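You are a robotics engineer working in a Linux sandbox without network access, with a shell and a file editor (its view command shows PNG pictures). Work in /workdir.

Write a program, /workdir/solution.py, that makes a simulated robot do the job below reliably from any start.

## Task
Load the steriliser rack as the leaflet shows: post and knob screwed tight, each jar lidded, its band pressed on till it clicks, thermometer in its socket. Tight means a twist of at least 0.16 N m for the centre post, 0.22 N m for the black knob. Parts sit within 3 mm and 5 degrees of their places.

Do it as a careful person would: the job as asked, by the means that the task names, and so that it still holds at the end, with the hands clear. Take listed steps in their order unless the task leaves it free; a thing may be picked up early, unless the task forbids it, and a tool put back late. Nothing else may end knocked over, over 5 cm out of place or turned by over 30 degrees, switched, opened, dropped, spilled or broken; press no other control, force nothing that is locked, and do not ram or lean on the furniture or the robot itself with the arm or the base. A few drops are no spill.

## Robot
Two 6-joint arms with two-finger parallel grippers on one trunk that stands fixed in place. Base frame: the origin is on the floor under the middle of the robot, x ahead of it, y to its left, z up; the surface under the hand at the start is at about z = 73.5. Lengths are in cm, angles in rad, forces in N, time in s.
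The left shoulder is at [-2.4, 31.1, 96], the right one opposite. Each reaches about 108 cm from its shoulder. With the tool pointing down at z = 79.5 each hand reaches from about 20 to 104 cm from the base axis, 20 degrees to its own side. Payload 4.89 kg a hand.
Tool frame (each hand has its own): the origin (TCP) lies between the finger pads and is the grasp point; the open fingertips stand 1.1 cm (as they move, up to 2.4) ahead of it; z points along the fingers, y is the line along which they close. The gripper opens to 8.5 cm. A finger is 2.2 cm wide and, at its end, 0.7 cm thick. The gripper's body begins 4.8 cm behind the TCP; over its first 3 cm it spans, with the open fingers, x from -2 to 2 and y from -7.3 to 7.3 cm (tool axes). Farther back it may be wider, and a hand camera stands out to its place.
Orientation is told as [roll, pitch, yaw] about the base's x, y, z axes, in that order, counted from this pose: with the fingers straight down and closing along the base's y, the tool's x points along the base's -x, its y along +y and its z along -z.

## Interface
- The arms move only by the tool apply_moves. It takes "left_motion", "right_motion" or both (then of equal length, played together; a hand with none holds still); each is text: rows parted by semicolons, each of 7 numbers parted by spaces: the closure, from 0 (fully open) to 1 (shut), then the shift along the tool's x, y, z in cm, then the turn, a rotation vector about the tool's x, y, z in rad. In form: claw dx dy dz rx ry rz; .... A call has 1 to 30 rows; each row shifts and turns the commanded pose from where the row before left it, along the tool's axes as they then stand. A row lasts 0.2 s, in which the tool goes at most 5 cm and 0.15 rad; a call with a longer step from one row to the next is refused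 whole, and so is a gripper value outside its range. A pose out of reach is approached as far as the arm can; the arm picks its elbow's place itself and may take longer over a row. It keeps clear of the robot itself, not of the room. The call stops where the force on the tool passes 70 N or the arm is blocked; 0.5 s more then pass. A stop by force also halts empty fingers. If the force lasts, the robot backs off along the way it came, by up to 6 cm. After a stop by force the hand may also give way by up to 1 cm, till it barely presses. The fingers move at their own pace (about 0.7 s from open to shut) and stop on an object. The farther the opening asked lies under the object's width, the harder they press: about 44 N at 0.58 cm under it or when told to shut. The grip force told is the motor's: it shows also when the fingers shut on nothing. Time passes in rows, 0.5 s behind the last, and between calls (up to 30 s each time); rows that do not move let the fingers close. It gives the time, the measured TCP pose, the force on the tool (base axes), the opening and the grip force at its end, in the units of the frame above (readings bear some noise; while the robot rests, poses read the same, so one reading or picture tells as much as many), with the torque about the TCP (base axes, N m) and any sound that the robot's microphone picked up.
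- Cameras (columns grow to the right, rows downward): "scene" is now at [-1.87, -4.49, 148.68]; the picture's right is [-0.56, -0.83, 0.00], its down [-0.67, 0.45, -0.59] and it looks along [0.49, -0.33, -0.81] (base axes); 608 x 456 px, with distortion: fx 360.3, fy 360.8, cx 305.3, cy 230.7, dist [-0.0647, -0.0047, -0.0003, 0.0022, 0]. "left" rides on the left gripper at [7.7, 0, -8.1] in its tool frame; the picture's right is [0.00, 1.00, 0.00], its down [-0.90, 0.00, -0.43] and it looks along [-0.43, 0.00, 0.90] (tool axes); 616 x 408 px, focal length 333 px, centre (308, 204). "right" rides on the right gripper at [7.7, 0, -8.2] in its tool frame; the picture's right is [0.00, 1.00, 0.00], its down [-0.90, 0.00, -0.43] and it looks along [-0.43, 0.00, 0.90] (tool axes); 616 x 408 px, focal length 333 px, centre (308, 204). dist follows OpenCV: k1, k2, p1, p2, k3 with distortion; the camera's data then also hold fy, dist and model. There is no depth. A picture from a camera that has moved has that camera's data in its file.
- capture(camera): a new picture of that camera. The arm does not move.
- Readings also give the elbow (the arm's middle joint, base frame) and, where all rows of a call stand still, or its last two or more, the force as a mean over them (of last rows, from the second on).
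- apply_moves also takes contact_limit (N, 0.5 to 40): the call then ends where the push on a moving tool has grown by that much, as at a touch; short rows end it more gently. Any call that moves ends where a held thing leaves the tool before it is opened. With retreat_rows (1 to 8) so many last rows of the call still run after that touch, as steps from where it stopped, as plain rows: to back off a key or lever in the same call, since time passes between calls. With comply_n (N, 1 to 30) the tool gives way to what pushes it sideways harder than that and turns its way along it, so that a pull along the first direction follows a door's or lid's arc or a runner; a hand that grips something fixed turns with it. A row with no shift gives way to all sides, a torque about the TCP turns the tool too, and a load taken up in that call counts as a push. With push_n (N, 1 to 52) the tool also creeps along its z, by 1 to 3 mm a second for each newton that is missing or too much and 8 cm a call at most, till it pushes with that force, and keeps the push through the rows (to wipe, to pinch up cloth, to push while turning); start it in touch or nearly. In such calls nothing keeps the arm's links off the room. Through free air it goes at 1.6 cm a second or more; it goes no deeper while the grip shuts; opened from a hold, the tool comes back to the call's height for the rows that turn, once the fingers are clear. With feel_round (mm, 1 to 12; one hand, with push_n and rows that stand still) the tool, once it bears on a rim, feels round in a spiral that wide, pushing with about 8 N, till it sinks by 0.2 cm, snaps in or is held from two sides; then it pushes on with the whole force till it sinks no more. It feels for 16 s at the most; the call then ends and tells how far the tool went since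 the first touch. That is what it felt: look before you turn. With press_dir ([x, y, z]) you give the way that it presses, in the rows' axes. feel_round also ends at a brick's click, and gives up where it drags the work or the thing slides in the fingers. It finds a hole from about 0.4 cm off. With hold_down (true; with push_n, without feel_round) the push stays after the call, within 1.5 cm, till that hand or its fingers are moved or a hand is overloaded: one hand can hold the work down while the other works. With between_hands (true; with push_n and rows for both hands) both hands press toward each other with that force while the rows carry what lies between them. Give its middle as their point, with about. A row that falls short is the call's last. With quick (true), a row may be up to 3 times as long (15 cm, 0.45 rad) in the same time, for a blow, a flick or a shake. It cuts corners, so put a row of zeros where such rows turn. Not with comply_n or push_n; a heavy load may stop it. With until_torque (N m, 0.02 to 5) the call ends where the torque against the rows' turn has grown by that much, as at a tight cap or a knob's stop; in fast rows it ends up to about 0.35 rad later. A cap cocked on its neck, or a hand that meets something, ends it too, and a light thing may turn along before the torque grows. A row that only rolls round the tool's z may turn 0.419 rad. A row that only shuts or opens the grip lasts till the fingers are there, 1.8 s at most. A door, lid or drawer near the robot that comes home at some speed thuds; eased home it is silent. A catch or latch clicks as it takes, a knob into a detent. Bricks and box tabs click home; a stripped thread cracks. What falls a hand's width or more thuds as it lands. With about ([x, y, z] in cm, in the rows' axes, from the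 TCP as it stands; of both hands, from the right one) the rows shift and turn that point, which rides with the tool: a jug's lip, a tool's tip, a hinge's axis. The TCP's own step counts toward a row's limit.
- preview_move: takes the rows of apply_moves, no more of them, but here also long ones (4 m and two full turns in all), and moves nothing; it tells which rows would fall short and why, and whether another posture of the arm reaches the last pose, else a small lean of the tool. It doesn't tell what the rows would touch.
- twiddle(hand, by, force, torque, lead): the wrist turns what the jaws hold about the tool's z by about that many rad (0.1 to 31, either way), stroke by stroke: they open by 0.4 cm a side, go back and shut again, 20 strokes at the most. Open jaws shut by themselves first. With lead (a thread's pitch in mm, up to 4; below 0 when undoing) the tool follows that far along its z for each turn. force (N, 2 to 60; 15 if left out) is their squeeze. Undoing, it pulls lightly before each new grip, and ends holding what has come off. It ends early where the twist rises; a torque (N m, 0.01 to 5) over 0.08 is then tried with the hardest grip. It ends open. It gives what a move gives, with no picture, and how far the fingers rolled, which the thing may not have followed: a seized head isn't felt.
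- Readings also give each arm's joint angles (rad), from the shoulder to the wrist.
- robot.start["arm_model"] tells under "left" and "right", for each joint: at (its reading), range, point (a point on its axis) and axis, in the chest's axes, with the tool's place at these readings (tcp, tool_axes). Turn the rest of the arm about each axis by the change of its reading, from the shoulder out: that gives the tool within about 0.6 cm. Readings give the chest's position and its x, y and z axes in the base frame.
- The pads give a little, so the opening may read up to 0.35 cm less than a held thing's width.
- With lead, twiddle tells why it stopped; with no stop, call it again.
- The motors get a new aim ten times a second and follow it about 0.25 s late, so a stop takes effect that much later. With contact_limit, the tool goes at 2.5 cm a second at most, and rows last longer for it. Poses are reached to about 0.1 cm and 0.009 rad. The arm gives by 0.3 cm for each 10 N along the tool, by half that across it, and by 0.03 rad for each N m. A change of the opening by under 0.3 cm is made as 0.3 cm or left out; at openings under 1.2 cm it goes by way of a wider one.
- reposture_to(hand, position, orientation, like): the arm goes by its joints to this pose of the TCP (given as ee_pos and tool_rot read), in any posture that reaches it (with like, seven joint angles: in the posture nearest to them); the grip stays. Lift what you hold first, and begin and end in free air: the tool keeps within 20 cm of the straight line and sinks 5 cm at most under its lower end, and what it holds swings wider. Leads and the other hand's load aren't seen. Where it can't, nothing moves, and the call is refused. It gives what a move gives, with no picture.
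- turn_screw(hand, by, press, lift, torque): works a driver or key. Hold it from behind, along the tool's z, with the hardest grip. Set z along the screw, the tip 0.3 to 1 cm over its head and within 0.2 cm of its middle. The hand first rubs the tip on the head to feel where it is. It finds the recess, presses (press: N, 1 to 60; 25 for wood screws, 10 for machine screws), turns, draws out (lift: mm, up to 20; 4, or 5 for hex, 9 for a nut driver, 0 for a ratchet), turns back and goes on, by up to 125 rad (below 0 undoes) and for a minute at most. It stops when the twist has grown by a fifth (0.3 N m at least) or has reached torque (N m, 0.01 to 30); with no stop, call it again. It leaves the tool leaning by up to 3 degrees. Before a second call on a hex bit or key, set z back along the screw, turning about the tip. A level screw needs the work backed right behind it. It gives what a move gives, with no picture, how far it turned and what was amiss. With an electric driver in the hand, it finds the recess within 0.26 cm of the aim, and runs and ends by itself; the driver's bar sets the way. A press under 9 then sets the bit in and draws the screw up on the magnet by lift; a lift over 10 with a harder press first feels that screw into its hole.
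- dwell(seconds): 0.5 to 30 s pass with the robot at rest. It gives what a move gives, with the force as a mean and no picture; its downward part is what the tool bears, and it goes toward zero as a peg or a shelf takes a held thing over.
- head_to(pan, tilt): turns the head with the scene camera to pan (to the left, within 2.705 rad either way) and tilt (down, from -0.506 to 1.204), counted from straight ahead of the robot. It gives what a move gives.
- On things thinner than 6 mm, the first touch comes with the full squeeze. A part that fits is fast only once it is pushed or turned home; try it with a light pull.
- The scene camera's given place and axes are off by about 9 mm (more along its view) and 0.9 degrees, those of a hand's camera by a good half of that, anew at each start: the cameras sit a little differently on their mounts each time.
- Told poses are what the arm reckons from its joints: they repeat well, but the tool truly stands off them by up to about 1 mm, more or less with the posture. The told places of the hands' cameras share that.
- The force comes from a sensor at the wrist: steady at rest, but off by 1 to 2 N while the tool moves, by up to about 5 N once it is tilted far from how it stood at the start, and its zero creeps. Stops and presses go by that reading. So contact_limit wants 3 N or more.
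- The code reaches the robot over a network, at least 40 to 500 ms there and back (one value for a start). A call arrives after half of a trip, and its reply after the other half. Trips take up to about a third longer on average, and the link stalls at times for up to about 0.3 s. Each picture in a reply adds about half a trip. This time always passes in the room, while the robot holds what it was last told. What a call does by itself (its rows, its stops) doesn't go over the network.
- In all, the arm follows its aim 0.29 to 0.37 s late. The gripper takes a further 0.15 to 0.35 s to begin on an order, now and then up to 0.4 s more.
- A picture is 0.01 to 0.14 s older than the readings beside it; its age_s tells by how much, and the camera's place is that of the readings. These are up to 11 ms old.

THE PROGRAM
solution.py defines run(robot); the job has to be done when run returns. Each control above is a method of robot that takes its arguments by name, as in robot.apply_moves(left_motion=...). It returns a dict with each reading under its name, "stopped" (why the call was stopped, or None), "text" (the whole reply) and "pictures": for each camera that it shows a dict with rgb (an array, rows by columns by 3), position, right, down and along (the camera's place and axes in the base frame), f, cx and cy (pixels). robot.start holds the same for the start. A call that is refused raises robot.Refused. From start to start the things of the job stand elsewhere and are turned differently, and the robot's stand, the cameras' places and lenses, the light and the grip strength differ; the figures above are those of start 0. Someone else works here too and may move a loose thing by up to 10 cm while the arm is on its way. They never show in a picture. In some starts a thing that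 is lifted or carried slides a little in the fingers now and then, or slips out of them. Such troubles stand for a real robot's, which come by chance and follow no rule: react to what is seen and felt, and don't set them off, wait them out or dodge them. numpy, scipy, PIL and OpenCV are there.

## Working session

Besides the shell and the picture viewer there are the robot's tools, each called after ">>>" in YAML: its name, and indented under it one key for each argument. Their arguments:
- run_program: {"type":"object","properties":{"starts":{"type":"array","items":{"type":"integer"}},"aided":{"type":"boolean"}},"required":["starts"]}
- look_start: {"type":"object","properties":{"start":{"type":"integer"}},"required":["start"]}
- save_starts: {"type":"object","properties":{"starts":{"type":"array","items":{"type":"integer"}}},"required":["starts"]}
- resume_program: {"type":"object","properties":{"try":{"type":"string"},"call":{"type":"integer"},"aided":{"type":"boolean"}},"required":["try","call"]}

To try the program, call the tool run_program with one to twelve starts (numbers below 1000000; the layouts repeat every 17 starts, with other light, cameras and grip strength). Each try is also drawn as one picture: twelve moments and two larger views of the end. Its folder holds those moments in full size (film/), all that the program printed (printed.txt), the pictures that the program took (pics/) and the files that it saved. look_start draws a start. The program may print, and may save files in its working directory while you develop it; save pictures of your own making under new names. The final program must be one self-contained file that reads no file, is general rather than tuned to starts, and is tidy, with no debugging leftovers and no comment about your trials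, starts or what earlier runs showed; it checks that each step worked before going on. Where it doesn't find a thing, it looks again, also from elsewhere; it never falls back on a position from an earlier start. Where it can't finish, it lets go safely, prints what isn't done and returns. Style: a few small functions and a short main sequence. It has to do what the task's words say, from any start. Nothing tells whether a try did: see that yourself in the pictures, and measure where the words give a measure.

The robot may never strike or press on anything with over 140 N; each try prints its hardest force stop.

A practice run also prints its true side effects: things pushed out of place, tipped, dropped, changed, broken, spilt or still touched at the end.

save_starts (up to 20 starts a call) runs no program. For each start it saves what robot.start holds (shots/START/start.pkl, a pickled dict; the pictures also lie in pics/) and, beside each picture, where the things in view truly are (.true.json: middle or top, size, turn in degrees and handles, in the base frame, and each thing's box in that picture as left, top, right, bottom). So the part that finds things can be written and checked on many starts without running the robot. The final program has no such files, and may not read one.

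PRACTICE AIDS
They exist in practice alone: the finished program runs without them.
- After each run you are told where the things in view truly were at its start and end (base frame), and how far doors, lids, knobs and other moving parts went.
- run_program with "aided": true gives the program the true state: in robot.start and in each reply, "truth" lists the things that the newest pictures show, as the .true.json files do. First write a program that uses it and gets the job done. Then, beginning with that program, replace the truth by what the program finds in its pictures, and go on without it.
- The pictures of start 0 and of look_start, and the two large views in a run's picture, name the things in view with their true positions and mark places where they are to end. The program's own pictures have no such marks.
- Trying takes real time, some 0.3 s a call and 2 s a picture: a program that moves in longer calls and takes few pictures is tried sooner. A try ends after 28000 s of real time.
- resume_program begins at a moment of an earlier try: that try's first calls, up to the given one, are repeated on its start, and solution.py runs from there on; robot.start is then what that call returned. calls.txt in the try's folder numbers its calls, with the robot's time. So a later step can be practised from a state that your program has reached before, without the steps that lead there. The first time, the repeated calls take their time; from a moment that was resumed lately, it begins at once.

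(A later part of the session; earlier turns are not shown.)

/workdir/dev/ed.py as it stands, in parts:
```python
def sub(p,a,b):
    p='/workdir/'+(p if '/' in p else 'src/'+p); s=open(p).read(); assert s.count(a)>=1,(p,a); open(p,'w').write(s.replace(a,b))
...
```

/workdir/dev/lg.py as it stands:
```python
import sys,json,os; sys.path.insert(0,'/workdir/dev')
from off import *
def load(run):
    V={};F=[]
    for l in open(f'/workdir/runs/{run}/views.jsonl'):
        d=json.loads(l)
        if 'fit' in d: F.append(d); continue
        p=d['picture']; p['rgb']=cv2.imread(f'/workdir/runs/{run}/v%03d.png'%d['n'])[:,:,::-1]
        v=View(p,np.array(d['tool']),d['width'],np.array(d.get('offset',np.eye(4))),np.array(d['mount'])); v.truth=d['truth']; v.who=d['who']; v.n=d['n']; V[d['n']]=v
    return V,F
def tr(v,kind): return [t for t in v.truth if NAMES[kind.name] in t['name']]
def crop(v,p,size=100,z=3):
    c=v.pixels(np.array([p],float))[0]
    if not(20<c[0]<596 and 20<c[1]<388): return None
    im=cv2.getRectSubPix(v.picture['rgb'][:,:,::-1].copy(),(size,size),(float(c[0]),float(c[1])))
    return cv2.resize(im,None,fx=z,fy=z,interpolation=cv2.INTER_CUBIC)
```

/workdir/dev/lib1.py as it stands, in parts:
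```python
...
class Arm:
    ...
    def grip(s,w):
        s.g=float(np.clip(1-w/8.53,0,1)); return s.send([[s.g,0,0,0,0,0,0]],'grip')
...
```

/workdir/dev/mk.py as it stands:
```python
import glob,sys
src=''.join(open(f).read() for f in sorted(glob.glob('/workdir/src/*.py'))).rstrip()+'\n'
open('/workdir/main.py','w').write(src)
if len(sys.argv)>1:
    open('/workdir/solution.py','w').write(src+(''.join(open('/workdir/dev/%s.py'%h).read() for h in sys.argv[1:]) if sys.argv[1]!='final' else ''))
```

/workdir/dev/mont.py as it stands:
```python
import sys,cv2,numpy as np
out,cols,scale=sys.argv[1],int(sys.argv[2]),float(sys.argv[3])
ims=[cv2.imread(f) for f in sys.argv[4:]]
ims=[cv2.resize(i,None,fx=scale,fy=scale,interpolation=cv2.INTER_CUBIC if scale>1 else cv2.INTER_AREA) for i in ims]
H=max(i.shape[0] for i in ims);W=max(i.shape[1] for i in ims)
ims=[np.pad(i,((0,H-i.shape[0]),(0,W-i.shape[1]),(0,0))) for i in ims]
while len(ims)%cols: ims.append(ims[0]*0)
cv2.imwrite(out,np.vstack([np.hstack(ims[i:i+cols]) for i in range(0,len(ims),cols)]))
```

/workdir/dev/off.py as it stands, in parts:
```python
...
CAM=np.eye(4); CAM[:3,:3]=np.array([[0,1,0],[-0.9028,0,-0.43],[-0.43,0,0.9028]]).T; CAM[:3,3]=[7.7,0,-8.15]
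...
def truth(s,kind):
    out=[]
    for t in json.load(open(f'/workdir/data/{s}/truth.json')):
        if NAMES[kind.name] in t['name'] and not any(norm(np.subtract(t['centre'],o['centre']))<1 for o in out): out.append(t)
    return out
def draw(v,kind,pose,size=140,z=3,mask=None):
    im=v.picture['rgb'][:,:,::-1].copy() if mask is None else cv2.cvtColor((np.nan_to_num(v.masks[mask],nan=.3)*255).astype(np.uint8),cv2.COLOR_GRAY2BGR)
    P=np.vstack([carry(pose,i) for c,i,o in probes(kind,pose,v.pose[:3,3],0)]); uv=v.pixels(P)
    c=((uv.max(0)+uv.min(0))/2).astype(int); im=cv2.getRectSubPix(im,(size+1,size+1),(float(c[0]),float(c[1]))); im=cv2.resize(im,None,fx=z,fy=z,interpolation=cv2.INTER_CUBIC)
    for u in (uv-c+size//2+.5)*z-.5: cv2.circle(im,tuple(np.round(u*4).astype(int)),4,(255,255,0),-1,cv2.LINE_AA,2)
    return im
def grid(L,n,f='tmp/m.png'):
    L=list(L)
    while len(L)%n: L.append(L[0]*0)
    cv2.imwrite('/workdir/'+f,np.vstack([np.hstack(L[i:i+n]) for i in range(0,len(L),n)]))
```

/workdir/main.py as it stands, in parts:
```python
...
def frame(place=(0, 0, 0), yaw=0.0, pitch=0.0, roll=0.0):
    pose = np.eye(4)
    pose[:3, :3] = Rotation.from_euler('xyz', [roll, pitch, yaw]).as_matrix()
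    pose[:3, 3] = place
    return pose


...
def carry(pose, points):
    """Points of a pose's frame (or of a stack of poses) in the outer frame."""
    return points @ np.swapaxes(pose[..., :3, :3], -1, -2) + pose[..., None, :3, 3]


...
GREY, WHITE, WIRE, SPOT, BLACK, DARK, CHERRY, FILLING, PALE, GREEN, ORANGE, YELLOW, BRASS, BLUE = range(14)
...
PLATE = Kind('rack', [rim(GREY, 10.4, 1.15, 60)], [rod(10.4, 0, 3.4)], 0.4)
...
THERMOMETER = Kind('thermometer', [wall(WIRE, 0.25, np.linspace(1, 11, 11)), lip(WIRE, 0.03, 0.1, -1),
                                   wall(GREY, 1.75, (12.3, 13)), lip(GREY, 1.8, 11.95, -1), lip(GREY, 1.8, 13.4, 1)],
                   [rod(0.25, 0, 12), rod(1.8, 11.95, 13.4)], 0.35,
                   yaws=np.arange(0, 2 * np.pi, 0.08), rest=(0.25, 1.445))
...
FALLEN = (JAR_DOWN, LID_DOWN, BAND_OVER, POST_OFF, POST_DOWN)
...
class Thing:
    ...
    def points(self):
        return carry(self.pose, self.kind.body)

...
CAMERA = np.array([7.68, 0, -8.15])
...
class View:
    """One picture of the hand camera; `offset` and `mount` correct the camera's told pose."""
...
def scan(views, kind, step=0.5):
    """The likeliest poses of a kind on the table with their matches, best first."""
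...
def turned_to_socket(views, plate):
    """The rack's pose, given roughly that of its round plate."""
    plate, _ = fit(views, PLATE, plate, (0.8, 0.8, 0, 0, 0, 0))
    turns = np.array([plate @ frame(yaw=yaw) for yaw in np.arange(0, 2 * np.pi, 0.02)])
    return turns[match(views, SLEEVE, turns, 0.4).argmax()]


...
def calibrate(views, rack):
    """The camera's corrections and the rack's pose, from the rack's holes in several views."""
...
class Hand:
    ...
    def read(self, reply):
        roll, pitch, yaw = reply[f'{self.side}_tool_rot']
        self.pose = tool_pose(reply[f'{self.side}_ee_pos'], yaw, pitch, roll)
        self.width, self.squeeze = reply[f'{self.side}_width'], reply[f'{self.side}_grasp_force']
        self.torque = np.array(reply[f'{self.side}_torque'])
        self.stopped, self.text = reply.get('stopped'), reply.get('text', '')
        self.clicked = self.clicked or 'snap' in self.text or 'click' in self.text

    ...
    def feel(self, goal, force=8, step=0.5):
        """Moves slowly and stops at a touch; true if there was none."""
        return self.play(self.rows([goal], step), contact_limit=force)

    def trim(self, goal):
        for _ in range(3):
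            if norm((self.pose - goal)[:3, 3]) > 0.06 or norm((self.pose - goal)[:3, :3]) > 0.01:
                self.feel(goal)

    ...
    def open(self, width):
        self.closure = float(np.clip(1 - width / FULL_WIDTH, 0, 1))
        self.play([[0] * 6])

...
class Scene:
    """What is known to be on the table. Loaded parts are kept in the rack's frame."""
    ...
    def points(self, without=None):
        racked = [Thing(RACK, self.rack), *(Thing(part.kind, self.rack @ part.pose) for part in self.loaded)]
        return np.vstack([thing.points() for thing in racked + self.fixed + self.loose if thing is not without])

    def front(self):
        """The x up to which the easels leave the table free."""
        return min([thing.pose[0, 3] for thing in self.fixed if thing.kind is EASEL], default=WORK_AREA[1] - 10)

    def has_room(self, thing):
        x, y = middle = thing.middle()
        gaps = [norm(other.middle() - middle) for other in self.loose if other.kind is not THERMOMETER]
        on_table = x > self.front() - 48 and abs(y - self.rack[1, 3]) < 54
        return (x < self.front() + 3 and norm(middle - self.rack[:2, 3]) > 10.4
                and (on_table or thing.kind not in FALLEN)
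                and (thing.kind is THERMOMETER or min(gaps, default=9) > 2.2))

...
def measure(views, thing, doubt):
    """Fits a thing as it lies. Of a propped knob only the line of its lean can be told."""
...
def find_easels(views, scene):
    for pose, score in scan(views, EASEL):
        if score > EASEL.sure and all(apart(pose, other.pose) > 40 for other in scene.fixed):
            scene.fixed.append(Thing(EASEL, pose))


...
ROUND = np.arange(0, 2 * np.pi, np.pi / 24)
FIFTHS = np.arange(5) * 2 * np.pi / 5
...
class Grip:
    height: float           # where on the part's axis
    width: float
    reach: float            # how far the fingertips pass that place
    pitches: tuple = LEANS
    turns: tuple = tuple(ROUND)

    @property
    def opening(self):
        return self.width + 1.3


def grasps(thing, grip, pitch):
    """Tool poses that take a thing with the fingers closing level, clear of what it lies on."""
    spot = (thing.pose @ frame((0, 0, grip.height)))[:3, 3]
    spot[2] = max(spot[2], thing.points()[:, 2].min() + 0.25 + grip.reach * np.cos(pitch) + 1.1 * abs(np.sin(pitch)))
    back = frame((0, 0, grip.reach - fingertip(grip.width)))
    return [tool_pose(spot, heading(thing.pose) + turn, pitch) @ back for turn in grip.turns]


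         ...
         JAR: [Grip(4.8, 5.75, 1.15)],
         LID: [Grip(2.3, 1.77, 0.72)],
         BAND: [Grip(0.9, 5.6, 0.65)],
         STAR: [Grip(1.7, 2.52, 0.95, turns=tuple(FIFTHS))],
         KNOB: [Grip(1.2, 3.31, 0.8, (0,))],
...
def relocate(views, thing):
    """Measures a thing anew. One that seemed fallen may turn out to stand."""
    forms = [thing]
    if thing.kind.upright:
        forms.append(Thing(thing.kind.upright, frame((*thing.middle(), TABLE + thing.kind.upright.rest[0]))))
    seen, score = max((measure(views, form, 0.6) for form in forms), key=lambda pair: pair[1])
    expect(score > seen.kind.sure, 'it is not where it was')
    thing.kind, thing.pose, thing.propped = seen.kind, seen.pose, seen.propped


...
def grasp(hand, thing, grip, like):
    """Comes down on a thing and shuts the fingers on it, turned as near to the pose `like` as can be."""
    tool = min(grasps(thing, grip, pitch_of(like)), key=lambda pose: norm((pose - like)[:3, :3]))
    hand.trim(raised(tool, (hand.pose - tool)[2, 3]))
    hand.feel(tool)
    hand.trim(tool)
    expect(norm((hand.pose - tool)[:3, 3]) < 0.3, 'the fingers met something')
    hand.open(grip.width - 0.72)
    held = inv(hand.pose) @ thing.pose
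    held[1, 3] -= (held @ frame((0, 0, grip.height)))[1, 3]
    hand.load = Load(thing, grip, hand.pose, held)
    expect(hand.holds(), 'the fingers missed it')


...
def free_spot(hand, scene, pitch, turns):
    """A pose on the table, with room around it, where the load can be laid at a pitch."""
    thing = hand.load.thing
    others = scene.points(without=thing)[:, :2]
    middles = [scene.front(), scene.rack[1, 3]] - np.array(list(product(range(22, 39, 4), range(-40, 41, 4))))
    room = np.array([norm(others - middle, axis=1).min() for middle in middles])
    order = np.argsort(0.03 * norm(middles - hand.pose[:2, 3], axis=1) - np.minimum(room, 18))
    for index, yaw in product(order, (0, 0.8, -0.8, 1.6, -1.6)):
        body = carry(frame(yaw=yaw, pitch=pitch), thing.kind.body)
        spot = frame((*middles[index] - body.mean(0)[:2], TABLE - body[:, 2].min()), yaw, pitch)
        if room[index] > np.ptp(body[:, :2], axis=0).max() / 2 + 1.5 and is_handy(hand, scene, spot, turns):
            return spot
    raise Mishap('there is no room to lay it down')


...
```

```bash
cd /workdir && P=runs/027_start112/pics; python dev/mont.py tmp/m1.png 3 0.75 $P/586_right.png $P/595_right.png $P/598_right.png $P/605_right.png $P/610_right.png $P/613_right.png $P/616_right.png $P/620_right.png $P/624_right.png $P/647_right.png $P/654_right.png $P/704_right.png; sed -n 540,678p runs/027_start112/calls.txt | awk '{printf "%s:%s:%s ", $1,$2,substr($4,1,1)} END{print ""}' | fold -w 220;  ls runs/027_start112/pics/*.png | wc -l; grep -c capture runs/027_start112/calls.txt; grep capture runs/027_start112/calls.txt | awk '{print $1}' > tmp/a; ls $P/*_right.png | xargs -n1 basename | tail -n +2 > tmp/b; paste tmp/a tmp/b | tail -85 | tr '\n' ' ' | sed 's/_right.png//g; s/\t/>/g'
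```

```text
540:1340.7:p 541:1343.3:a 542:1343.7:c 543:1344.5:p 544:1345.0:p 545:1345.3:p 546:1345.8:p 547:1351.0:a 548:1351.3:c 549:1351.9:p 550:1354.3:a 551:1354.7:c 552:1355.3:p 553:1355.7:p 554:1356.0:p 555:1356.4:p 556:1358.7:a
 557:1359.1:c 558:1361.4:a 559:1362.7:a 560:1363.1:p 561:1365.3:a 562:1365.7:c 563:1366.3:p 564:1369.2:a 565:1369.6:c 566:1370.2:p 567:1373.2:a 568:1373.6:c 569:1374.2:p 570:1374.5:p 571:1377.6:a 572:1377.9:c 573:1378.5:
p 574:1378.9:p 575:1382.9:a 576:1383.3:c 577:1383.8:p 578:1384.2:p 579:1384.6:p 580:1385.0:p 581:1388.1:a 582:1388.6:c 583:1404.8:p 584:1408.8:a 585:1409.2:c 586:1409.7:p 587:1411.7:a 588:1412.0:c 589:1412.9:p 590:1413.3
:p 591:1417.3:a 592:1417.7:c 593:1418.2:p 594:1421.8:a 595:1422.2:c 596:1422.8:p 597:1423.1:p 598:1425.8:a 599:1426.1:c 600:1426.9:p 601:1427.3:p 602:1429.9:a 603:1432.9:a 604:1437.2:a 605:1437.6:c 606:1439.1:a 607:1440.
3:a 608:1444.1:a 609:1445.2:a 610:1446.4:a 611:1447.6:a 612:1449.4:a 613:1451.0:a 614:1452.5:a 615:1454.5:a 616:1455.9:a 617:1456.3:p 618:1459.8:a 619:1460.2:c 620:1460.8:p 621:1463.9:a 622:1464.3:c 623:1464.8:p 624:1468
.7:a 625:1469.0:c 626:1469.6:p 627:1470.0:p 628:1472.2:a 629:1472.6:c 630:1473.1:p 631:1476.2:a 632:1476.6:c 633:1477.2:p 634:1477.6:p 635:1478.0:p 636:1481.8:a 637:1482.2:c 638:1499.0:p 639:1502.6:a 640:1503.0:c 641:150
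3.5:p 642:1505.3:a 643:1505.7:c 644:1506.5:p 645:1506.9:p 646:1510.2:a 647:1510.6:c 648:1511.2:p 649:1513.7:a 650:1514.1:c 651:1514.7:p 652:1515.1:p 653:1517.9:a 654:1518.3:c 655:1519.1:p 656:1519.5:p 657:1520.7:a 658:15
23.4:a 659:1527.6:a 660:1528.0:c 661:1532.1:a 662:1533.3:a 663:1534.5:a 664:1535.7:a 665:1537.3:a 666:1538.9:a 667:1540.5:a 668:1542.0:a 669:1543.4:a 670:1543.8:p 671:1547.8:a 672:1548.2:c 673:1548.8:p 674:1552.0:a 675:1
552.3:c 676:1552.9:p 677:1556.8:a 678:1557.2:c 
155
152
468>511 472>515 477>520 483>527 488>532 491>535 494>538 497>541 500>544 505>549 515>560 539>586 542>589 548>595 551>598 557>605 562>610 565>613 568>616 572>620 576>624 582>630 585>633 588>636 592>640 595>643 599>647 605>654 619>668 622>671 625>674 629>678 632>681 637>686 640>690 643>693 647>697 650>700 654>704 660>710 672>722 675>725 678>728 682>732 685>735 689>739 692>743 695>746 699>750 702>753 705>756 711>762 733>784 736>787 740>791 745>796 748>800 751>803 755>807 759>811 765>817 768>820 771>823 775>827 778>830 783>835 788>840 802>855 805>858 809>862 814>867 827>880 830>883 833>886 837>890 840>893 845>898 848>902 851>905 857>911 860>914 865>919 870>924 883>937 896>950 
```

View /workdir/tmp/m1.png

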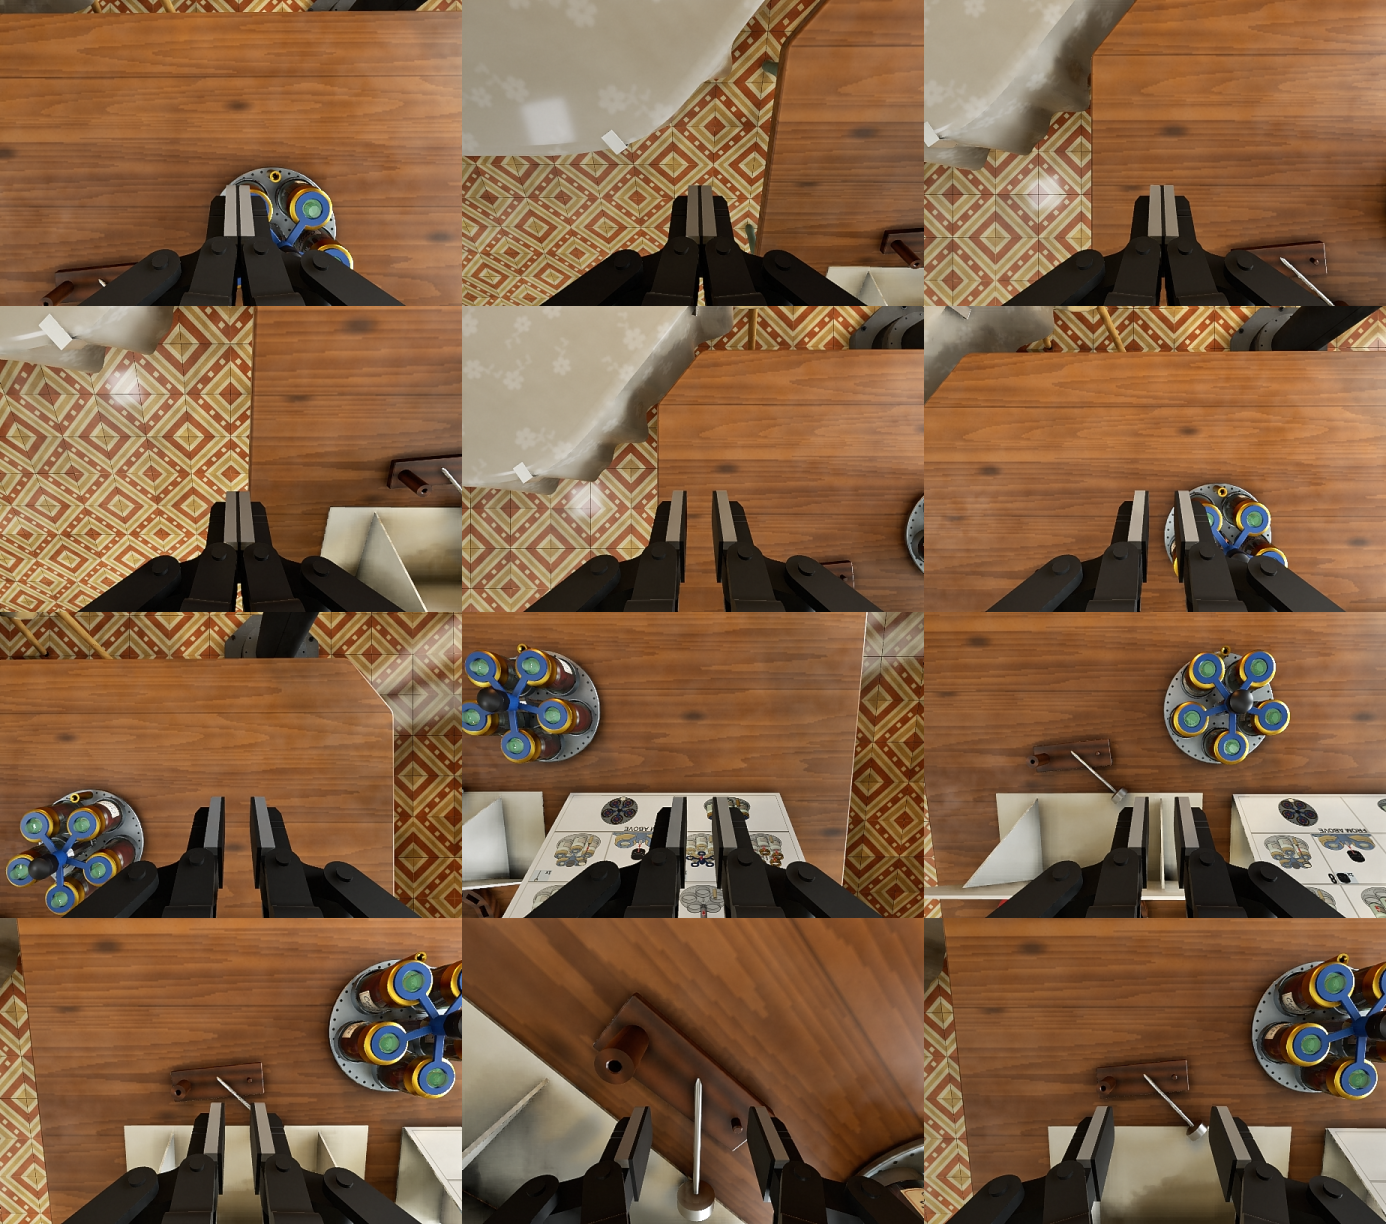

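```bash
cd /workdir && P=runs/027_start112/pics; python dev/mont.py tmp/m1.png 3 0.75 $P/654_right.png $P/710_right.png $P/762_right.png $P/784_right.png $P/787_right.png $P/791_right.png $P/811_right.png $P/835_right.png $P/840_right.png $P/858_right.png $P/867_right.png $P/924_right.png; cat dev/off.py; cat dev/t_replay.py
```

```text
import sys,json,pickle,time; sys.path.insert(0,'/workdir')
import numpy as np, cv2
import main as M
from main import *
CAM=np.eye(4); CAM[:3,:3]=np.array([[0,1,0],[-0.9028,0,-0.43],[-0.43,0,0.9028]]).T; CAM[:3,3]=[7.7,0,-8.15]
def view(f,mount=np.eye(4),w=None):
    d=pickle.load(open(f,'rb')); p=d['pictures']['right']
    v=View(p,None,w or d.get('right_width',8.53),np.eye(4),mount)
    v.tool=v.told@inv(CAM)
    if 'right_ee_pos' in d:
        r=d['right_tool_rot']; v.tool=frame(d['right_ee_pos'],r[2],r[1],r[0])@np.diag([-1.,1,-1,1])
    v.d=d
    return v
NAMES={'rack':'steriliser','post':'centre post','jar':'jar of','lid':'glass lid','band':'brass band','star':'star','knob':'knob','thermometer':'thermo','block':'block','easel':'leaflet'}
def truth(s,kind):
    out=[]
    for t in json.load(open(f'/workdir/data/{s}/truth.json')):
        if NAMES[kind.name] in t['name'] and not any(norm(np.subtract(t['centre'],o['centre']))<1 for o in out): out.append(t)
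    return out
def draw(v,kind,pose,size=140,z=3,mask=None):
    im=v.picture['rgb'][:,:,::-1].copy() if mask is None else cv2.cvtColor((np.nan_to_num(v.masks[mask],nan=.3)*255).astype(np.uint8),cv2.COLOR_GRAY2BGR)
    P=np.vstack([carry(pose,i) for c,i,o in probes(kind,pose,v.pose[:3,3],0)]); uv=v.pixels(P)
    c=((uv.max(0)+uv.min(0))/2).astype(int); im=cv2.getRectSubPix(im,(size+1,size+1),(float(c[0]),float(c[1]))); im=cv2.resize(im,None,fx=z,fy=z,interpolation=cv2.INTER_CUBIC)
    for u in (uv-c+size//2+.5)*z-.5: cv2.circle(im,tuple(np.round(u*4).astype(int)),4,(255,255,0),-1,cv2.LINE_AA,2)
    return im
def grid(L,n,f='tmp/m.png'):
    L=list(L)
    while len(L)%n: L.append(L[0]*0)
    cv2.imwrite('/workdir/'+f,np.vstack([np.hstack(L[i:i+n]) for i in range(0,len(L),n)]))
import sys; sys.path.insert(0,'/workdir/dev')
from lg import *
KIND={k.name:k for k in PARTS+(RACK,)}
rows=[]
for ri,run in enumerate(sys.argv[1:]):
    V,F=load(run)
    for f in F:
        k=KIND.get(f['fit']); who=f['who']
        if k not in (JAR,LID,BAND,POST,RACK) or 'in_fingers' in who or f['score']<.25 or 'survey' in who or 'inspect' in who: continue
        vs=[V[n] for n in f['views']]; p0=np.array(f['from']); v=vs[-1]
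        p,sc=fit(vs,k,p0,(.6,.6,0,0,0,0) if 'relocate' in who else (.2,.2,0,0,0,0) if k is not RACK else (.3,.3,0,0,0,.02))
        T=[t for t in tr(v,k) if norm(p[:2,3]-t['centre'][:2])<1]
        if T: rows.append((ri,k.name+('/pick' if 'relocate' in who else '/seat'),p[:2,3]-T[0]['centre'][:2],v.tool[:2,:2]/norm(v.tool[:2,:2],axis=0),sc,np.array(f['pose'])[:2,3]-T[0]['centre'][:2]))
names=sorted({r[1] for r in rows}); nr=len(sys.argv)-1
for col in (5,2):
    A=[];b=[]
    for r in rows:
        M=np.zeros((2,2*nr+2*len(names))); M[:,2*r[0]:2*r[0]+2]=np.eye(2); j=2*nr+2*names.index(r[1]); M[:,j:j+2]=r[3]; A.append(M); b.append(r[col])
    x=np.linalg.lstsq(np.vstack(A),np.concatenate(b),rcond=None)[0]; res=(np.concatenate(b)-np.vstack(A)@x).reshape(-1,2)
    print('old' if col==5 else 'new','run offsets',x[:2*nr].round(2).reshape(-1,2).tolist())
    for i,n in enumerate(names):
        m=[r[1]==n for r in rows]; print('  ',n,sum(m),'tool bias',x[2*nr+2*i:2*nr+2*i+2].round(2),'res sd',res[m].std(0).round(2),'min score %.2f'%min(r[4] for r in rows if r[1]==n))
```

View /workdir/tmp/m1.png

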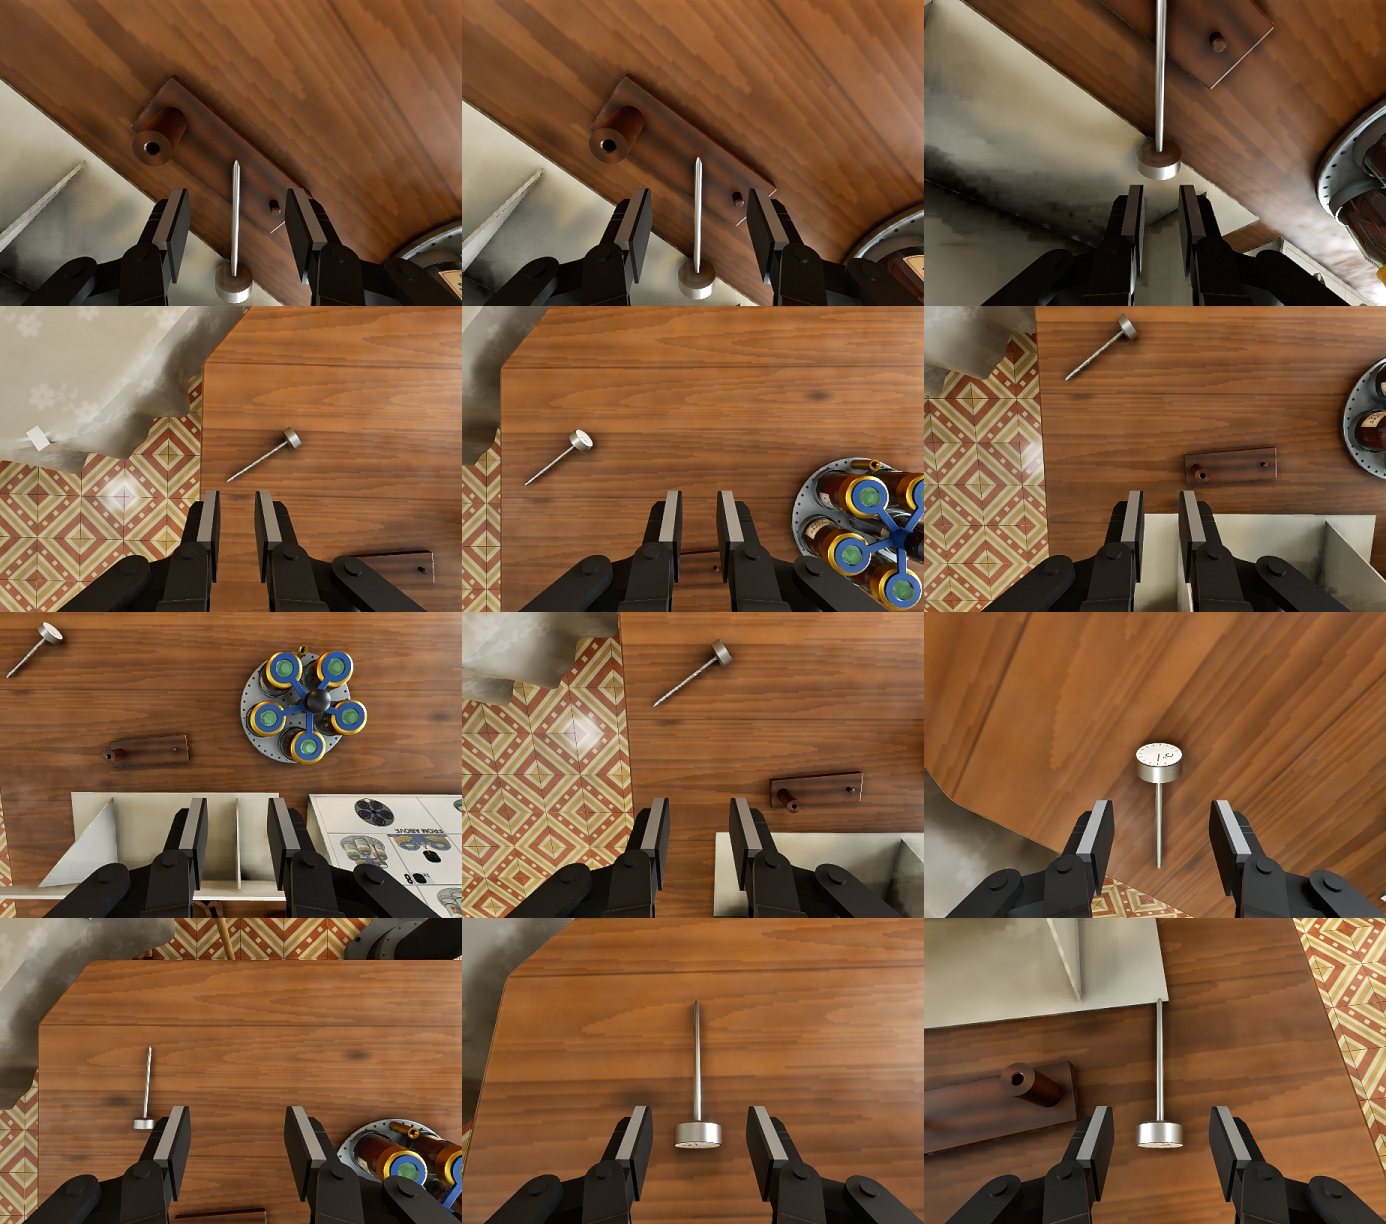

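```bash
cd /workdir && cat runs/027_start112/pics/654_right.json; echo; cat > dev/t_112.py <<'EOF'
import sys; sys.path.insert(0,'/workdir/dev')
from off import *
import glob
RUN='/workdir/runs/027_start112/pics/'
def pic(n,w,corr=(np.eye(4),np.eye(4)),run=RUN):
    p=json.load(open(run+'%03d_right.json'%n)); p['rgb']=cv2.imread(run+'%03d_right.png'%n)[:,:,::-1]
    v=View(p,None,w,*corr); v.tool=v.told@inv(CAM); v.tool[:3,3]=v.told[:3,3]-v.tool[:3,:3]@CAMERA
    return v
def calib(run=RUN):
    ns=sorted(int(f.split('/')[-1][:3]) for f in glob.glob(run+'*_right.png'))[1:13]
    views=[pic(n,8.53,run=run) for n in ns[:6]]; close=[pic(n,8.53,run=run) for n in ns[6:]]
    plate,_=scan(views,PLATE)[0]
    corr,rack=calibrate(close+views,turned_to_socket(close,plate))
    return corr,rack,ns
if __name__=='__main__':
    corr,rack,ns=calib(); print(rack[:3,3])
    sc=Scene(); sc.rack=rack; first=[pic(n,8.53,corr) for n in ns[:6]]; find_easels(first,sc); print('front',sc.front())
    pickle.dump((corr,rack,sc.front()),open('/workdir/tmp/c112.pkl','wb'))
    def show(th,s,tag): print(tag,'tip',th.pose[:3,3].round(1),'dial',carry(th.pose,np.array([[0,0,12.68]]))[0].round(1),'propped',th.propped,'%.2f'%s)
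    for tag,views in (('first',first),('2nd',[pic(n,3.04,corr) for n in (610,613,616,620,624,630)])):
        for pose,s in scan(views,THERMOMETER):
            th,s2=measure(views,Thing(THERMOMETER,pose),0.6); show(th,s2,f'{tag} scan {s:.2f} room {sc.has_room(th)}')
    L=[]
    th=max((measure(views,Thing(THERMOMETER,p),0.6) for p,_ in scan(views,THERMOMETER)),key=lambda x:x[1])[0]
    vs=[pic(n,3.04,corr) for n in (640,643,647)]
    th,s=measure(vs,th,0.6); show(th,s,'inspect'); L+=[draw(v,THERMOMETER,th.pose,200,2) for v in vs]
    vs.append(pic(654,4.85,corr))
    th,s=measure(vs,th,0.6); show(th,s,'take'); L+=[draw(vs[-1],THERMOMETER,th.pose,200,2),draw(vs[-1],THERMOMETER,th.pose,200,2,GREY),draw(vs[-1],THERMOMETER,th.pose,200,2,WIRE)]
    grid(L,3)
EOF
python dev/t_112.py
```

```text
{"position": [66.75, -81.34, 91.94], "right": [-0.745, 0.6671, -0.0025], "down": [0.6016, 0.6735, 0.4296], "along": [0.2882, 0.3186, -0.9031], "f": 333.1, "cx": 308.0, "cy": 204.0, "age_s": 0.049}
[ 64.71530138 -46.58869634  73.54676651]
front 81.0
first scan 0.65 room True tip [ 72.6 -74.9  74.7] dial [ 80.9 -65.5  76.6] propped True 0.70
first scan 0.44 room True tip [54.3 13.4 73.8] dial [41.7 12.7 75.3] propped False 0.19
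first scan 0.40 room True tip [42.9 13.2 74.1] dial [55.2 11.9 76.9] propped True 0.19
first scan 0.38 room True tip [ 80.7 -65.8  76.3] dial [ 72.2 -75.2  75.5] propped True 0.38
2nd scan 0.42 room True tip [ 80.5 -66.2  75.9] dial [ 71.9 -75.4  75.7] propped True 0.56
2nd scan 0.40 room True tip [  69.9 -117.8   74.2] dial [  60.3 -125.9   75.7] propped True 0.43
2nd scan 0.40 room True tip [ 72.5 -75.   75. ] dial [ 80.9 -65.7  76.4] propped True 0.65
2nd scan 0.37 room True tip [  52.1 -116.3   79.3] dial [  59.8 -106.9   82.7] propped True 0.29
inspect tip [ 72.5 -75.   74.9] dial [ 80.9 -65.7  76.5] propped True 0.78
take tip [ 72.4 -75.   75. ] dial [ 80.9 -65.7  76.5] propped True 0.74
```

View /workdir/tmp/m.png

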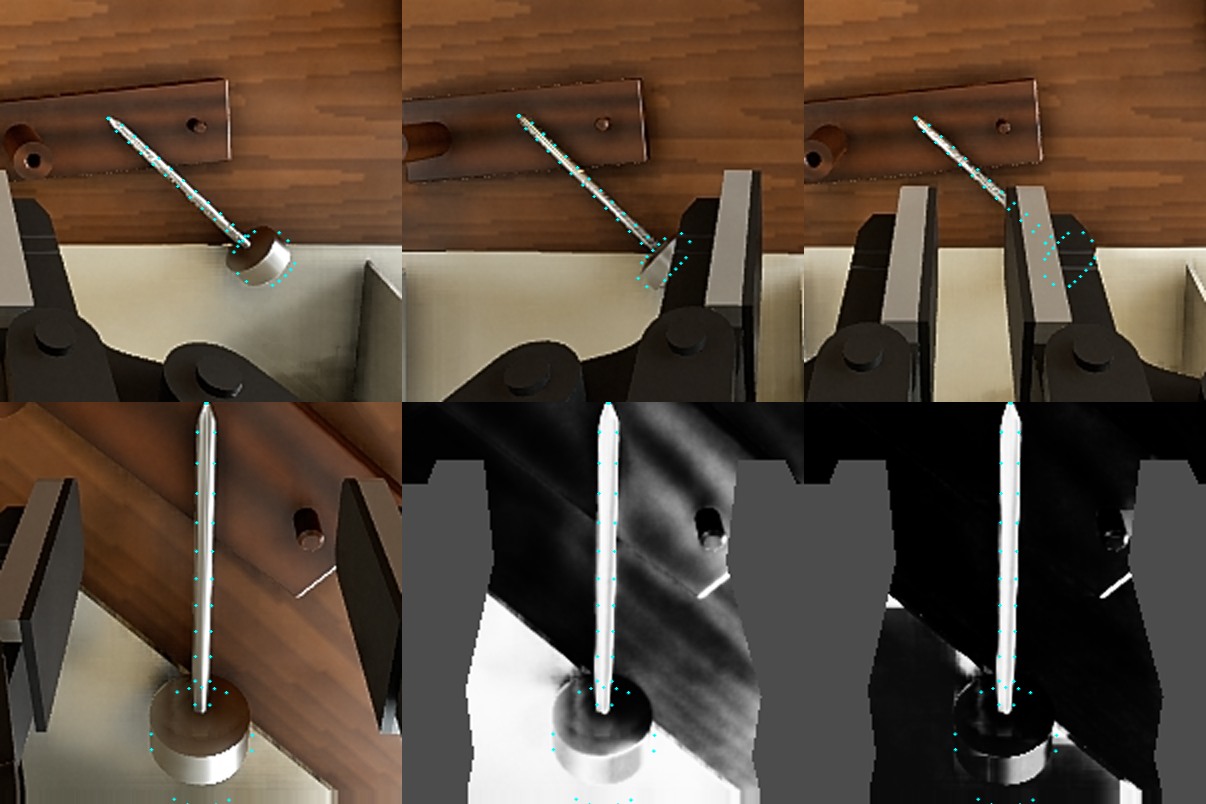

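```bash
cd /workdir && grep -n -A45 "== thermometer" runs/028_start112/log.txt | grep -E "fit|choose|open<|MISHAP" | cut -c1-220; python - <<'EOF'
import json,glob
import numpy as np
for s in sorted(glob.glob('/workdir/data/*/truth.json'),key=lambda f:int(f.split('/')[-2]) if f.split('/')[-2].isdigit() else 0)[:17]:
    T=json.load(open(s)); r=[t for t in T if 'steriliser' in t['name']][0]['centre']
    P=np.array([t['centre'] for t in T if not any(k in t['name'] for k in ('leaflet','steriliser','table'))])
    L=[t['centre'] for t in T if 'leaflet' in t['name']]
    print(s.split('/')[-2],np.round(r[:2],0),'dy',(P[:,1]-r[1]).min().round(0),(P[:,1]-r[1]).max().round(0),'dx',(P[:,0]-r[0]).min().round(0),'leaflet',np.round(np.subtract(L[0],r)[:2],0) if L else None)
EOF
```

```text
504-   fit rack find_rack<insert_thermometer<persist<per v529 [64.84 -46.44 73.48] lean 0.0 moved [-0.01 0.03 0.00] score 0.66 err [0.04 0.06 0.03] tilt 0
509-   fit thermometer measure<<genexpr><relocate<inspect<fetch v539 [72.57 -74.90 75.03] lean 88.7 moved [-0.14 -0.21 0.62] score 0.65 err [0.06 -0.13 -0.12] tilt 87
510-   choose ('thermometer', 'cost 245.81 gap -4.56', '[81.91 -64.98 76.35]', 'yaw 0.82', 'sin pitch 0.67', 12.68, 0.9)
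511-   choose ('thermometer', 'cost 1.19 gap 0.89', '[78.57 -68.52 76.97]', 'yaw 0.82', 'sin pitch -0.30', 9.3, 0.6)
512-542 open<take<move_free<fetch  [75.17 -68.61 104.64] [0.01 0.44 0.00] F [-1 -0 -0] w 1.79 0 t1312/1493
515-   fit thermometer measure<<genexpr><relocate<take<move_fre v545 [72.56 -74.92 75.00] lean 85.4 moved [-0.01 -0.02 -0.03] score 0.56 err [-0.04 -0.09 0.23] tilt 87
520-550 open<grasp<take<move_free  [78.46 -68.42 77.47] [0.00 -0.30 0.83] F [0 -1 1] w 0.6 42 t1329/1504
526-562 open<release<lay_free<move_free  [58.94 -86.02 76.94] [0.00 -0.35 1.60] F [-0 -1 1] w 1.89 0 t1348/1523
532-   fit thermometer measure<<genexpr><relocate<inspect<fetch v573 [59.26 -94.49 74.07] lean 84.6 moved [0.02 0.21 0.29] score 0.77 err [0.09 0.08 0.10] tilt 83
533-   fit thermometer <genexpr><measure<<genexpr><relocate<ins v573 [59.23 -94.42 73.75] lean 82.8 moved [-0.03 0.04 0.00] score 0.72 err [0.07 0.12 -0.01] tilt 83
534-   choose ('thermometer', 'cost 0.86 gap 10.75', '[58.90 -80.90 76.38]', 'yaw 1.60', 'sin pitch 0.67', 12.68, 0.9)
535-575 open<take<fetch<put  [70.78 -86.45 104.92] [0.00 0.30 -0.00] F [-0 -1 -0] w 4.88 0 t1366/1537
538-   fit thermometer measure<<genexpr><relocate<take<fetch v578 [59.24 -94.41 74.04] lean 84.1 moved [0.01 0.02 0.29] score 0.76 err [0.07 0.16 0.13] tilt 83
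539-   fit thermometer <genexpr><measure<<genexpr><relocate<tak v578 [59.28 -94.40 73.75] lean 82.8 moved [0.04 -0.01 0.00] score 0.73 err [0.07 0.14 -0.01] tilt 83
545-584 open<grasp<take<fetch  [58.83 -80.91 76.40] [0.01 0.74 1.61] F [1 0 -0] w 3.61 28 t1386/1551
0 [ 55. -43.] dy -52.0 52.0 dx -24.0 leaflet [26. 26.]
1 [ 68. -45.] dy -48.0 36.0 dx -31.0 leaflet None
2 [ 59. -51.] dy -53.0 53.0 dx -22.0 leaflet [27. 24.]
3 [ 55. -40.] dy -50.0 38.0 dx -31.0 leaflet [26. 22.]
4 [ 54. -41.] dy -50.0 48.0 dx -28.0 leaflet None
5 [ 52. -47.] dy -52.0 54.0 dx -22.0 leaflet [34. 25.]
6 [ 59. -46.] dy -55.0 44.0 dx -28.0 leaflet None
7 [ 54. -41.] dy -53.0 52.0 dx -25.0 leaflet [27. 24.]
8 [ 54. -41.] dy -55.0 50.0 dx -25.0 leaflet [27. 24.]
9 [ 64. -46.] dy -48.0 53.0 dx -22.0 leaflet None
10 [ 65. -46.] dy -54.0 52.0 dx -30.0 leaflet None
11 [ 56. -44.] dy -50.0 48.0 dx -29.0 leaflet [25. 27.]
12 [ 56. -40.] dy -48.0 53.0 dx -31.0 leaflet None
13 [ 59. -48.] dy -52.0 45.0 dx -28.0 leaflet None
14 [ 54. -46.] dy -48.0 53.0 dx -27.0 leaflet [27. 24.]
15 [ 57. -40.] dy -54.0 56.0 dx -31.0 leaflet [24. 24.]
16 [ 54. -51.] dy -55.0 54.0 dx -22.0 leaflet [27. 24.]
```

```bash
cd /workdir && cat dev/ed.py; cat dev/cases.py | head -60; grep -n "def has_room" -A9 src/e_scene.py
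```

```text
def sub(p,a,b):
    p='/workdir/'+(p if '/' in p else 'src/'+p); s=open(p).read(); assert s.count(a)>=1,(p,a); open(p,'w').write(s.replace(a,b))
def cut(p,start,end,new):
    p='/workdir/'+(p if '/' in p else 'src/'+p); s=open(p).read(); i=s.index(start); j=s.index(end,i+1) if end else len(s); open(p,'w').write(s[:i]+new+s[j:])
import sys; sys.path.insert(0,'/workdir/dev')
from lg import *
_R={}
def views(run,a,b):
    if run not in _R: _R[run]=load(run)[0]
    return [v for n,v in _R[run].items() if a<=n<=b]
# run, name, yaw of axis, groups
CASES=[('019_start18','jar',0,[(64,70)]),
('019_start25','jar',0,[(66,73),(214,231),(234,254)]),
('018_start23','jar',-1.95+np.pi,[(97,114),(211,231),(236,254),(259,276)]),
('017_start3','jar',-0.45+np.pi,[(145,165),(242,260),(265,282)]),
('019_start25','lid',0,[(99,106),(198,204),(214,231),(234,254)]),
('019_start25','band',0,[(156,162),(214,231),(234,254)]),
('019_start41','band',0,[(291,308),(311,331)]),
('018_start18','band',0,[(404,421),(472,492),(529,547),(557,574)]),
('019_start31','post',-2.35+np.pi,[(190,196),(241,258),(261,281)])]
DOWN={'jar':JAR_DOWN,'lid':LID_DOWN,'band':BAND_OVER,'post':POST_DOWN}
def true(run,name,yaw,g):
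    k=DOWN[name]
    if run=='018_start18': c=np.array([54.2,6.1,74.3])
    else: c=np.array([t['centre'] for v in views(run,g[0][0],g[-1][1]) for t in tr(v,k) if t['tilt']>80 and t['centre'][2]>73][0])
    return frame(c,yaw,k.rest[1])@frame((0,0,-k.body[:,2].max()/2))
24:    def has_room(self, thing):
25-        x, y = middle = thing.middle()
26-        gaps = [norm(other.middle() - middle) for other in self.loose if other.kind is not THERMOMETER]
27-        on_table = x > self.front() - 48 and abs(y - self.rack[1, 3]) < 54
28-        return (x < self.front() + 3 and norm(middle - self.rack[:2, 3]) > 10.4
29-                and (on_table or thing.kind not in FALLEN)
30-                and (thing.kind is THERMOMETER or min(gaps, default=9) > 2.2))
31-
32-    def of(self, kind):
33-        return [thing for thing in self.loose if thing.kind is kind]
```

```bash
cd /workdir && cp -r src tmp/src_027 && python - <<'EOF'
import sys; sys.path.insert(0,'dev')
from ed import *
import glob
def where(a):
    fs=[f for f in glob.glob('src/*.py') if a in open(f).read()]; assert len(fs)==1,(a,fs); return fs[0]
def S(a,b): sub(where(a),a,b)

S('''    def has_room(self, thing):
        x, y = middle = thing.middle()
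        gaps = [norm(other.middle() - middle) for other in self.loose if other.kind is not THERMOMETER]
        on_table = x > self.front() - 48 and abs(y - self.rack[1, 3]) < 54
        return (x < self.front() + 3 and norm(middle - self.rack[:2, 3]) > 10.4
                and (on_table or thing.kind not in FALLEN)
''','''    def inland(self, x, y):
        """How far a place lies, at the least, from the table's near edge and its ends."""
        return min(x - self.front() + 48, 54 - abs(y - self.rack[1, 3]))

    def has_room(self, thing):
        middle = thing.middle()
        gaps = [norm(other.middle() - middle) for other in self.loose if other.kind is not THERMOMETER]
        return (middle[0] < self.front() + 3 and norm(middle - self.rack[:2, 3]) > 10.4
                and (self.inland(*middle) > 0 or thing.kind not in FALLEN)
''')
S('''    room = np.array([norm(others - middle, axis=1).min() for middle in middles])
''','''    room = np.array([min(norm(others - middle, axis=1).min(), scene.inland(*middle)) for middle in middles])
''')
S('''    turns: tuple = tuple(ROUND)

''','''    turns: tuple = tuple(ROUND)
    ledge: float = 0        # the height of the part under the fingertips

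''')
S('''    spot[2] = max(spot[2], thing.points()[:, 2].min() + 0.25 + grip.reach * np.cos(pitch) + 1.1 * abs(np.sin(pitch)))
''','''    floor = thing.points()[:, 2].min() + grip.ledge
    spot[2] = max(spot[2], floor + 0.25 + grip.reach * np.cos(pitch) + 1.1 * abs(np.sin(pitch)))
''')
S('LID: [Grip(2.3, 1.77, 0.72)],','LID: [Grip(2.3, 1.77, 0.72, ledge=1.33)],')
S('STAR: [Grip(1.7, 2.52, 0.95, turns=tuple(FIFTHS))],','STAR: [Grip(1.7, 2.52, 0.95, turns=tuple(FIFTHS), ledge=0.5)],')
S('''    hand.feel(tool)
    hand.trim(tool)
''','''    hand.feel(tool, step=0.25)
    hand.trim(tool)
''')
S('''    """Measures a thing anew. One that seemed fallen may turn out to stand."""
    forms = [thing]
''','''    """Measures a thing anew. One that seemed fallen may stand, and the thermometer may lie the other way round."""
    forms = [thing]
    if thing.kind is THERMOMETER:
        stem = frame(carry(thing.pose, np.array([[0, 0, 6]]))[0])
        forms.append(Thing(THERMOMETER, stem @ frame(yaw=np.pi) @ inv(stem) @ thing.pose))
''')
EOF
python dev/mk.py && diff tmp/sol_027.py main.py; awk 'length>121' main.py | wc -l
cat > dev/t_112b.py <<'EOF'
from t_112 import *
corr,rack,front=pickle.load(open('/workdir/tmp/c112.pkl','rb'))
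sc=Scene(); sc.rack=rack
def show(th,tag): print(tag,'tip',th.pose[:3,3].round(1),'dial',carry(th.pose,np.array([[0,0,12.68]]))[0].round(1),'propped',th.propped)
for sv,w,ins,close in (((610,613,616,620,624,630),2.3,(640,643,647),654),((668,671,674,678,681,686),4.85,(697,700,704),710),((722,725,728,732,735,739),4.85,(750,753,756),None)):
    views=[pic(n,w,corr) for n in sv]
    found=[measure(views,Thing(THERMOMETER,p),0.6) for p,_ in scan(views,THERMOMETER)]
    for th,s in found: show(th,'  cand %.2f'%s)
    vs=[pic(n,w,corr) for n in ins]
    for th,s in found:
        if norm(th.middle()-[77,-70])<6:
            relocate(vs,th); show(th,'inspect')
            if close: relocate(vs+[pic(close,4.85,corr)],th); show(th,'take   ')
EOF
cd dev && python t_112b.py
```

```text
548a549,552
>     def inland(self, x, y):
>         """How far a place lies, at the least, from the table's near edge and its ends."""
>         return min(x - self.front() + 48, 54 - abs(y - self.rack[1, 3]))
> 
550c554
<         x, y = middle = thing.middle()
---
>         middle = thing.middle()
552,554c556,557
<         on_table = x > self.front() - 48 and abs(y - self.rack[1, 3]) < 54
<         return (x < self.front() + 3 and norm(middle - self.rack[:2, 3]) > 10.4
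<                 and (on_table or thing.kind not in FALLEN)
---
>         return (middle[0] < self.front() + 3 and norm(middle - self.rack[:2, 3]) > 10.4
>                 and (self.inland(*middle) > 0 or thing.kind not in FALLEN)
693a697
>     ledge: float = 0        # the height of the part under the fingertips
703c707,708
<     spot[2] = max(spot[2], thing.points()[:, 2].min() + 0.25 + grip.reach * np.cos(pitch) + 1.1 * abs(np.sin(pitch)))
---
>     floor = thing.points()[:, 2].min() + grip.ledge
>     spot[2] = max(spot[2], floor + 0.25 + grip.reach * np.cos(pitch) + 1.1 * abs(np.sin(pitch)))
763c768
<          LID: [Grip(2.3, 1.77, 0.72)],
---
>          LID: [Grip(2.3, 1.77, 0.72, ledge=1.33)],
765c770
<          STAR: [Grip(1.7, 2.52, 0.95, turns=tuple(FIFTHS))],
---
>          STAR: [Grip(1.7, 2.52, 0.95, turns=tuple(FIFTHS), ledge=0.5)],
792c797
<     """Measures a thing anew. One that seemed fallen may turn out to stand."""
---
>     """Measures a thing anew. One that seemed fallen may stand, and the thermometer may lie the other way round."""
793a799,801
>     if thing.kind is THERMOMETER:
>         stem = frame(carry(thing.pose, np.array([[0, 0, 6]]))[0])
>         forms.append(Thing(THERMOMETER, stem @ frame(yaw=np.pi) @ inv(stem) @ thing.pose))
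813c821
<     hand.feel(tool)
---
>     hand.feel(tool, step=0.25)
964c972
<     room = np.array([norm(others - middle, axis=1).min() for middle in middles])
---
>     room = np.array([min(norm(others - middle, axis=1).min(), scene.inland(*middle)) for middle in middles])
0
  cand 0.45 tip [  70.  -118.    73.8] dial [  60.4 -126.1   75.3] propped False
  cand 0.59 tip [ 80.5 -66.2  75.9] dial [ 71.9 -75.4  75.7] propped True
  cand 0.61 tip [ 72.5 -74.8  75.6] dial [ 81.1 -65.5  76.2] propped True
  cand 0.50 tip [  85.1 -117.9   73.8] dial [  75.4 -125.9   75.3] propped False
inspect tip [ 72.5 -75.   74.9] dial [ 80.9 -65.7  76.3] propped True
take    tip [ 72.4 -75.   75. ] dial [ 80.9 -65.7  76.4] propped True
inspect tip [ 72.5 -75.   74.9] dial [ 80.9 -65.7  76.3] propped True
take    tip [ 72.4 -75.   75. ] dial [ 80.9 -65.7  76.4] propped True
  cand 0.13 tip [50.2 13.3 73.8] dial [38.5 18.  75.3] propped False
  cand 0.27 tip [81.6 -8.  73.8] dial [ 81.2 -20.6  75.3] propped False
  cand 0.31 tip [ 81.6 -14.4  73.8] dial [81.2 -1.8 75.3] propped False
  cand 0.55 tip [  63.9 -118.    76.5] dial [  72.6 -127.2   75.8] propped True
  cand 0.78 tip [ 71.8 -74.4  75.2] dial [ 81.  -65.7  75.7] propped True
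  cand 0.41 tip [39.  13.5 73.8] dial [51.6 13.2 75.3] propped False
  cand 0.59 tip [  65.7 -114.    75.5] dial [  57.1 -104.8   76.6] propped True
  cand 0.48 tip [ 80.6 -65.8  76.1] dial [ 71.5 -74.7  75.2] propped True
inspect tip [ 71.8 -74.4  74.9] dial [ 80.9 -65.7  76.3] propped True
inspect tip [ 71.9 -74.5  74.9] dial [ 80.9 -65.7  76.3] propped True
```

```bash
cd /workdir && python - <<'EOF'
import sys; sys.path.insert(0,'dev')
from ed import *
sub('e_scene.py',"(self.inland(*middle) > 0 or thing.kind not in FALLEN)","self.inland(*middle) > (0 if thing.kind in FALLEN else -16)")
EOF
python dev/mk.py hook && grep -n "def has_room" -A7 solution.py
```

```text
553:    def has_room(self, thing):
554-        middle = thing.middle()
555-        gaps = [norm(other.middle() - middle) for other in self.loose if other.kind is not THERMOMETER]
556-        return (middle[0] < self.front() + 3 and norm(middle - self.rack[:2, 3]) > 10.4
557-                and self.inland(*middle) > (0 if thing.kind in FALLEN else -16)
558-                and (thing.kind is THERMOMETER or min(gaps, default=9) > 2.2))
559-
560-    def of(self, kind):
```

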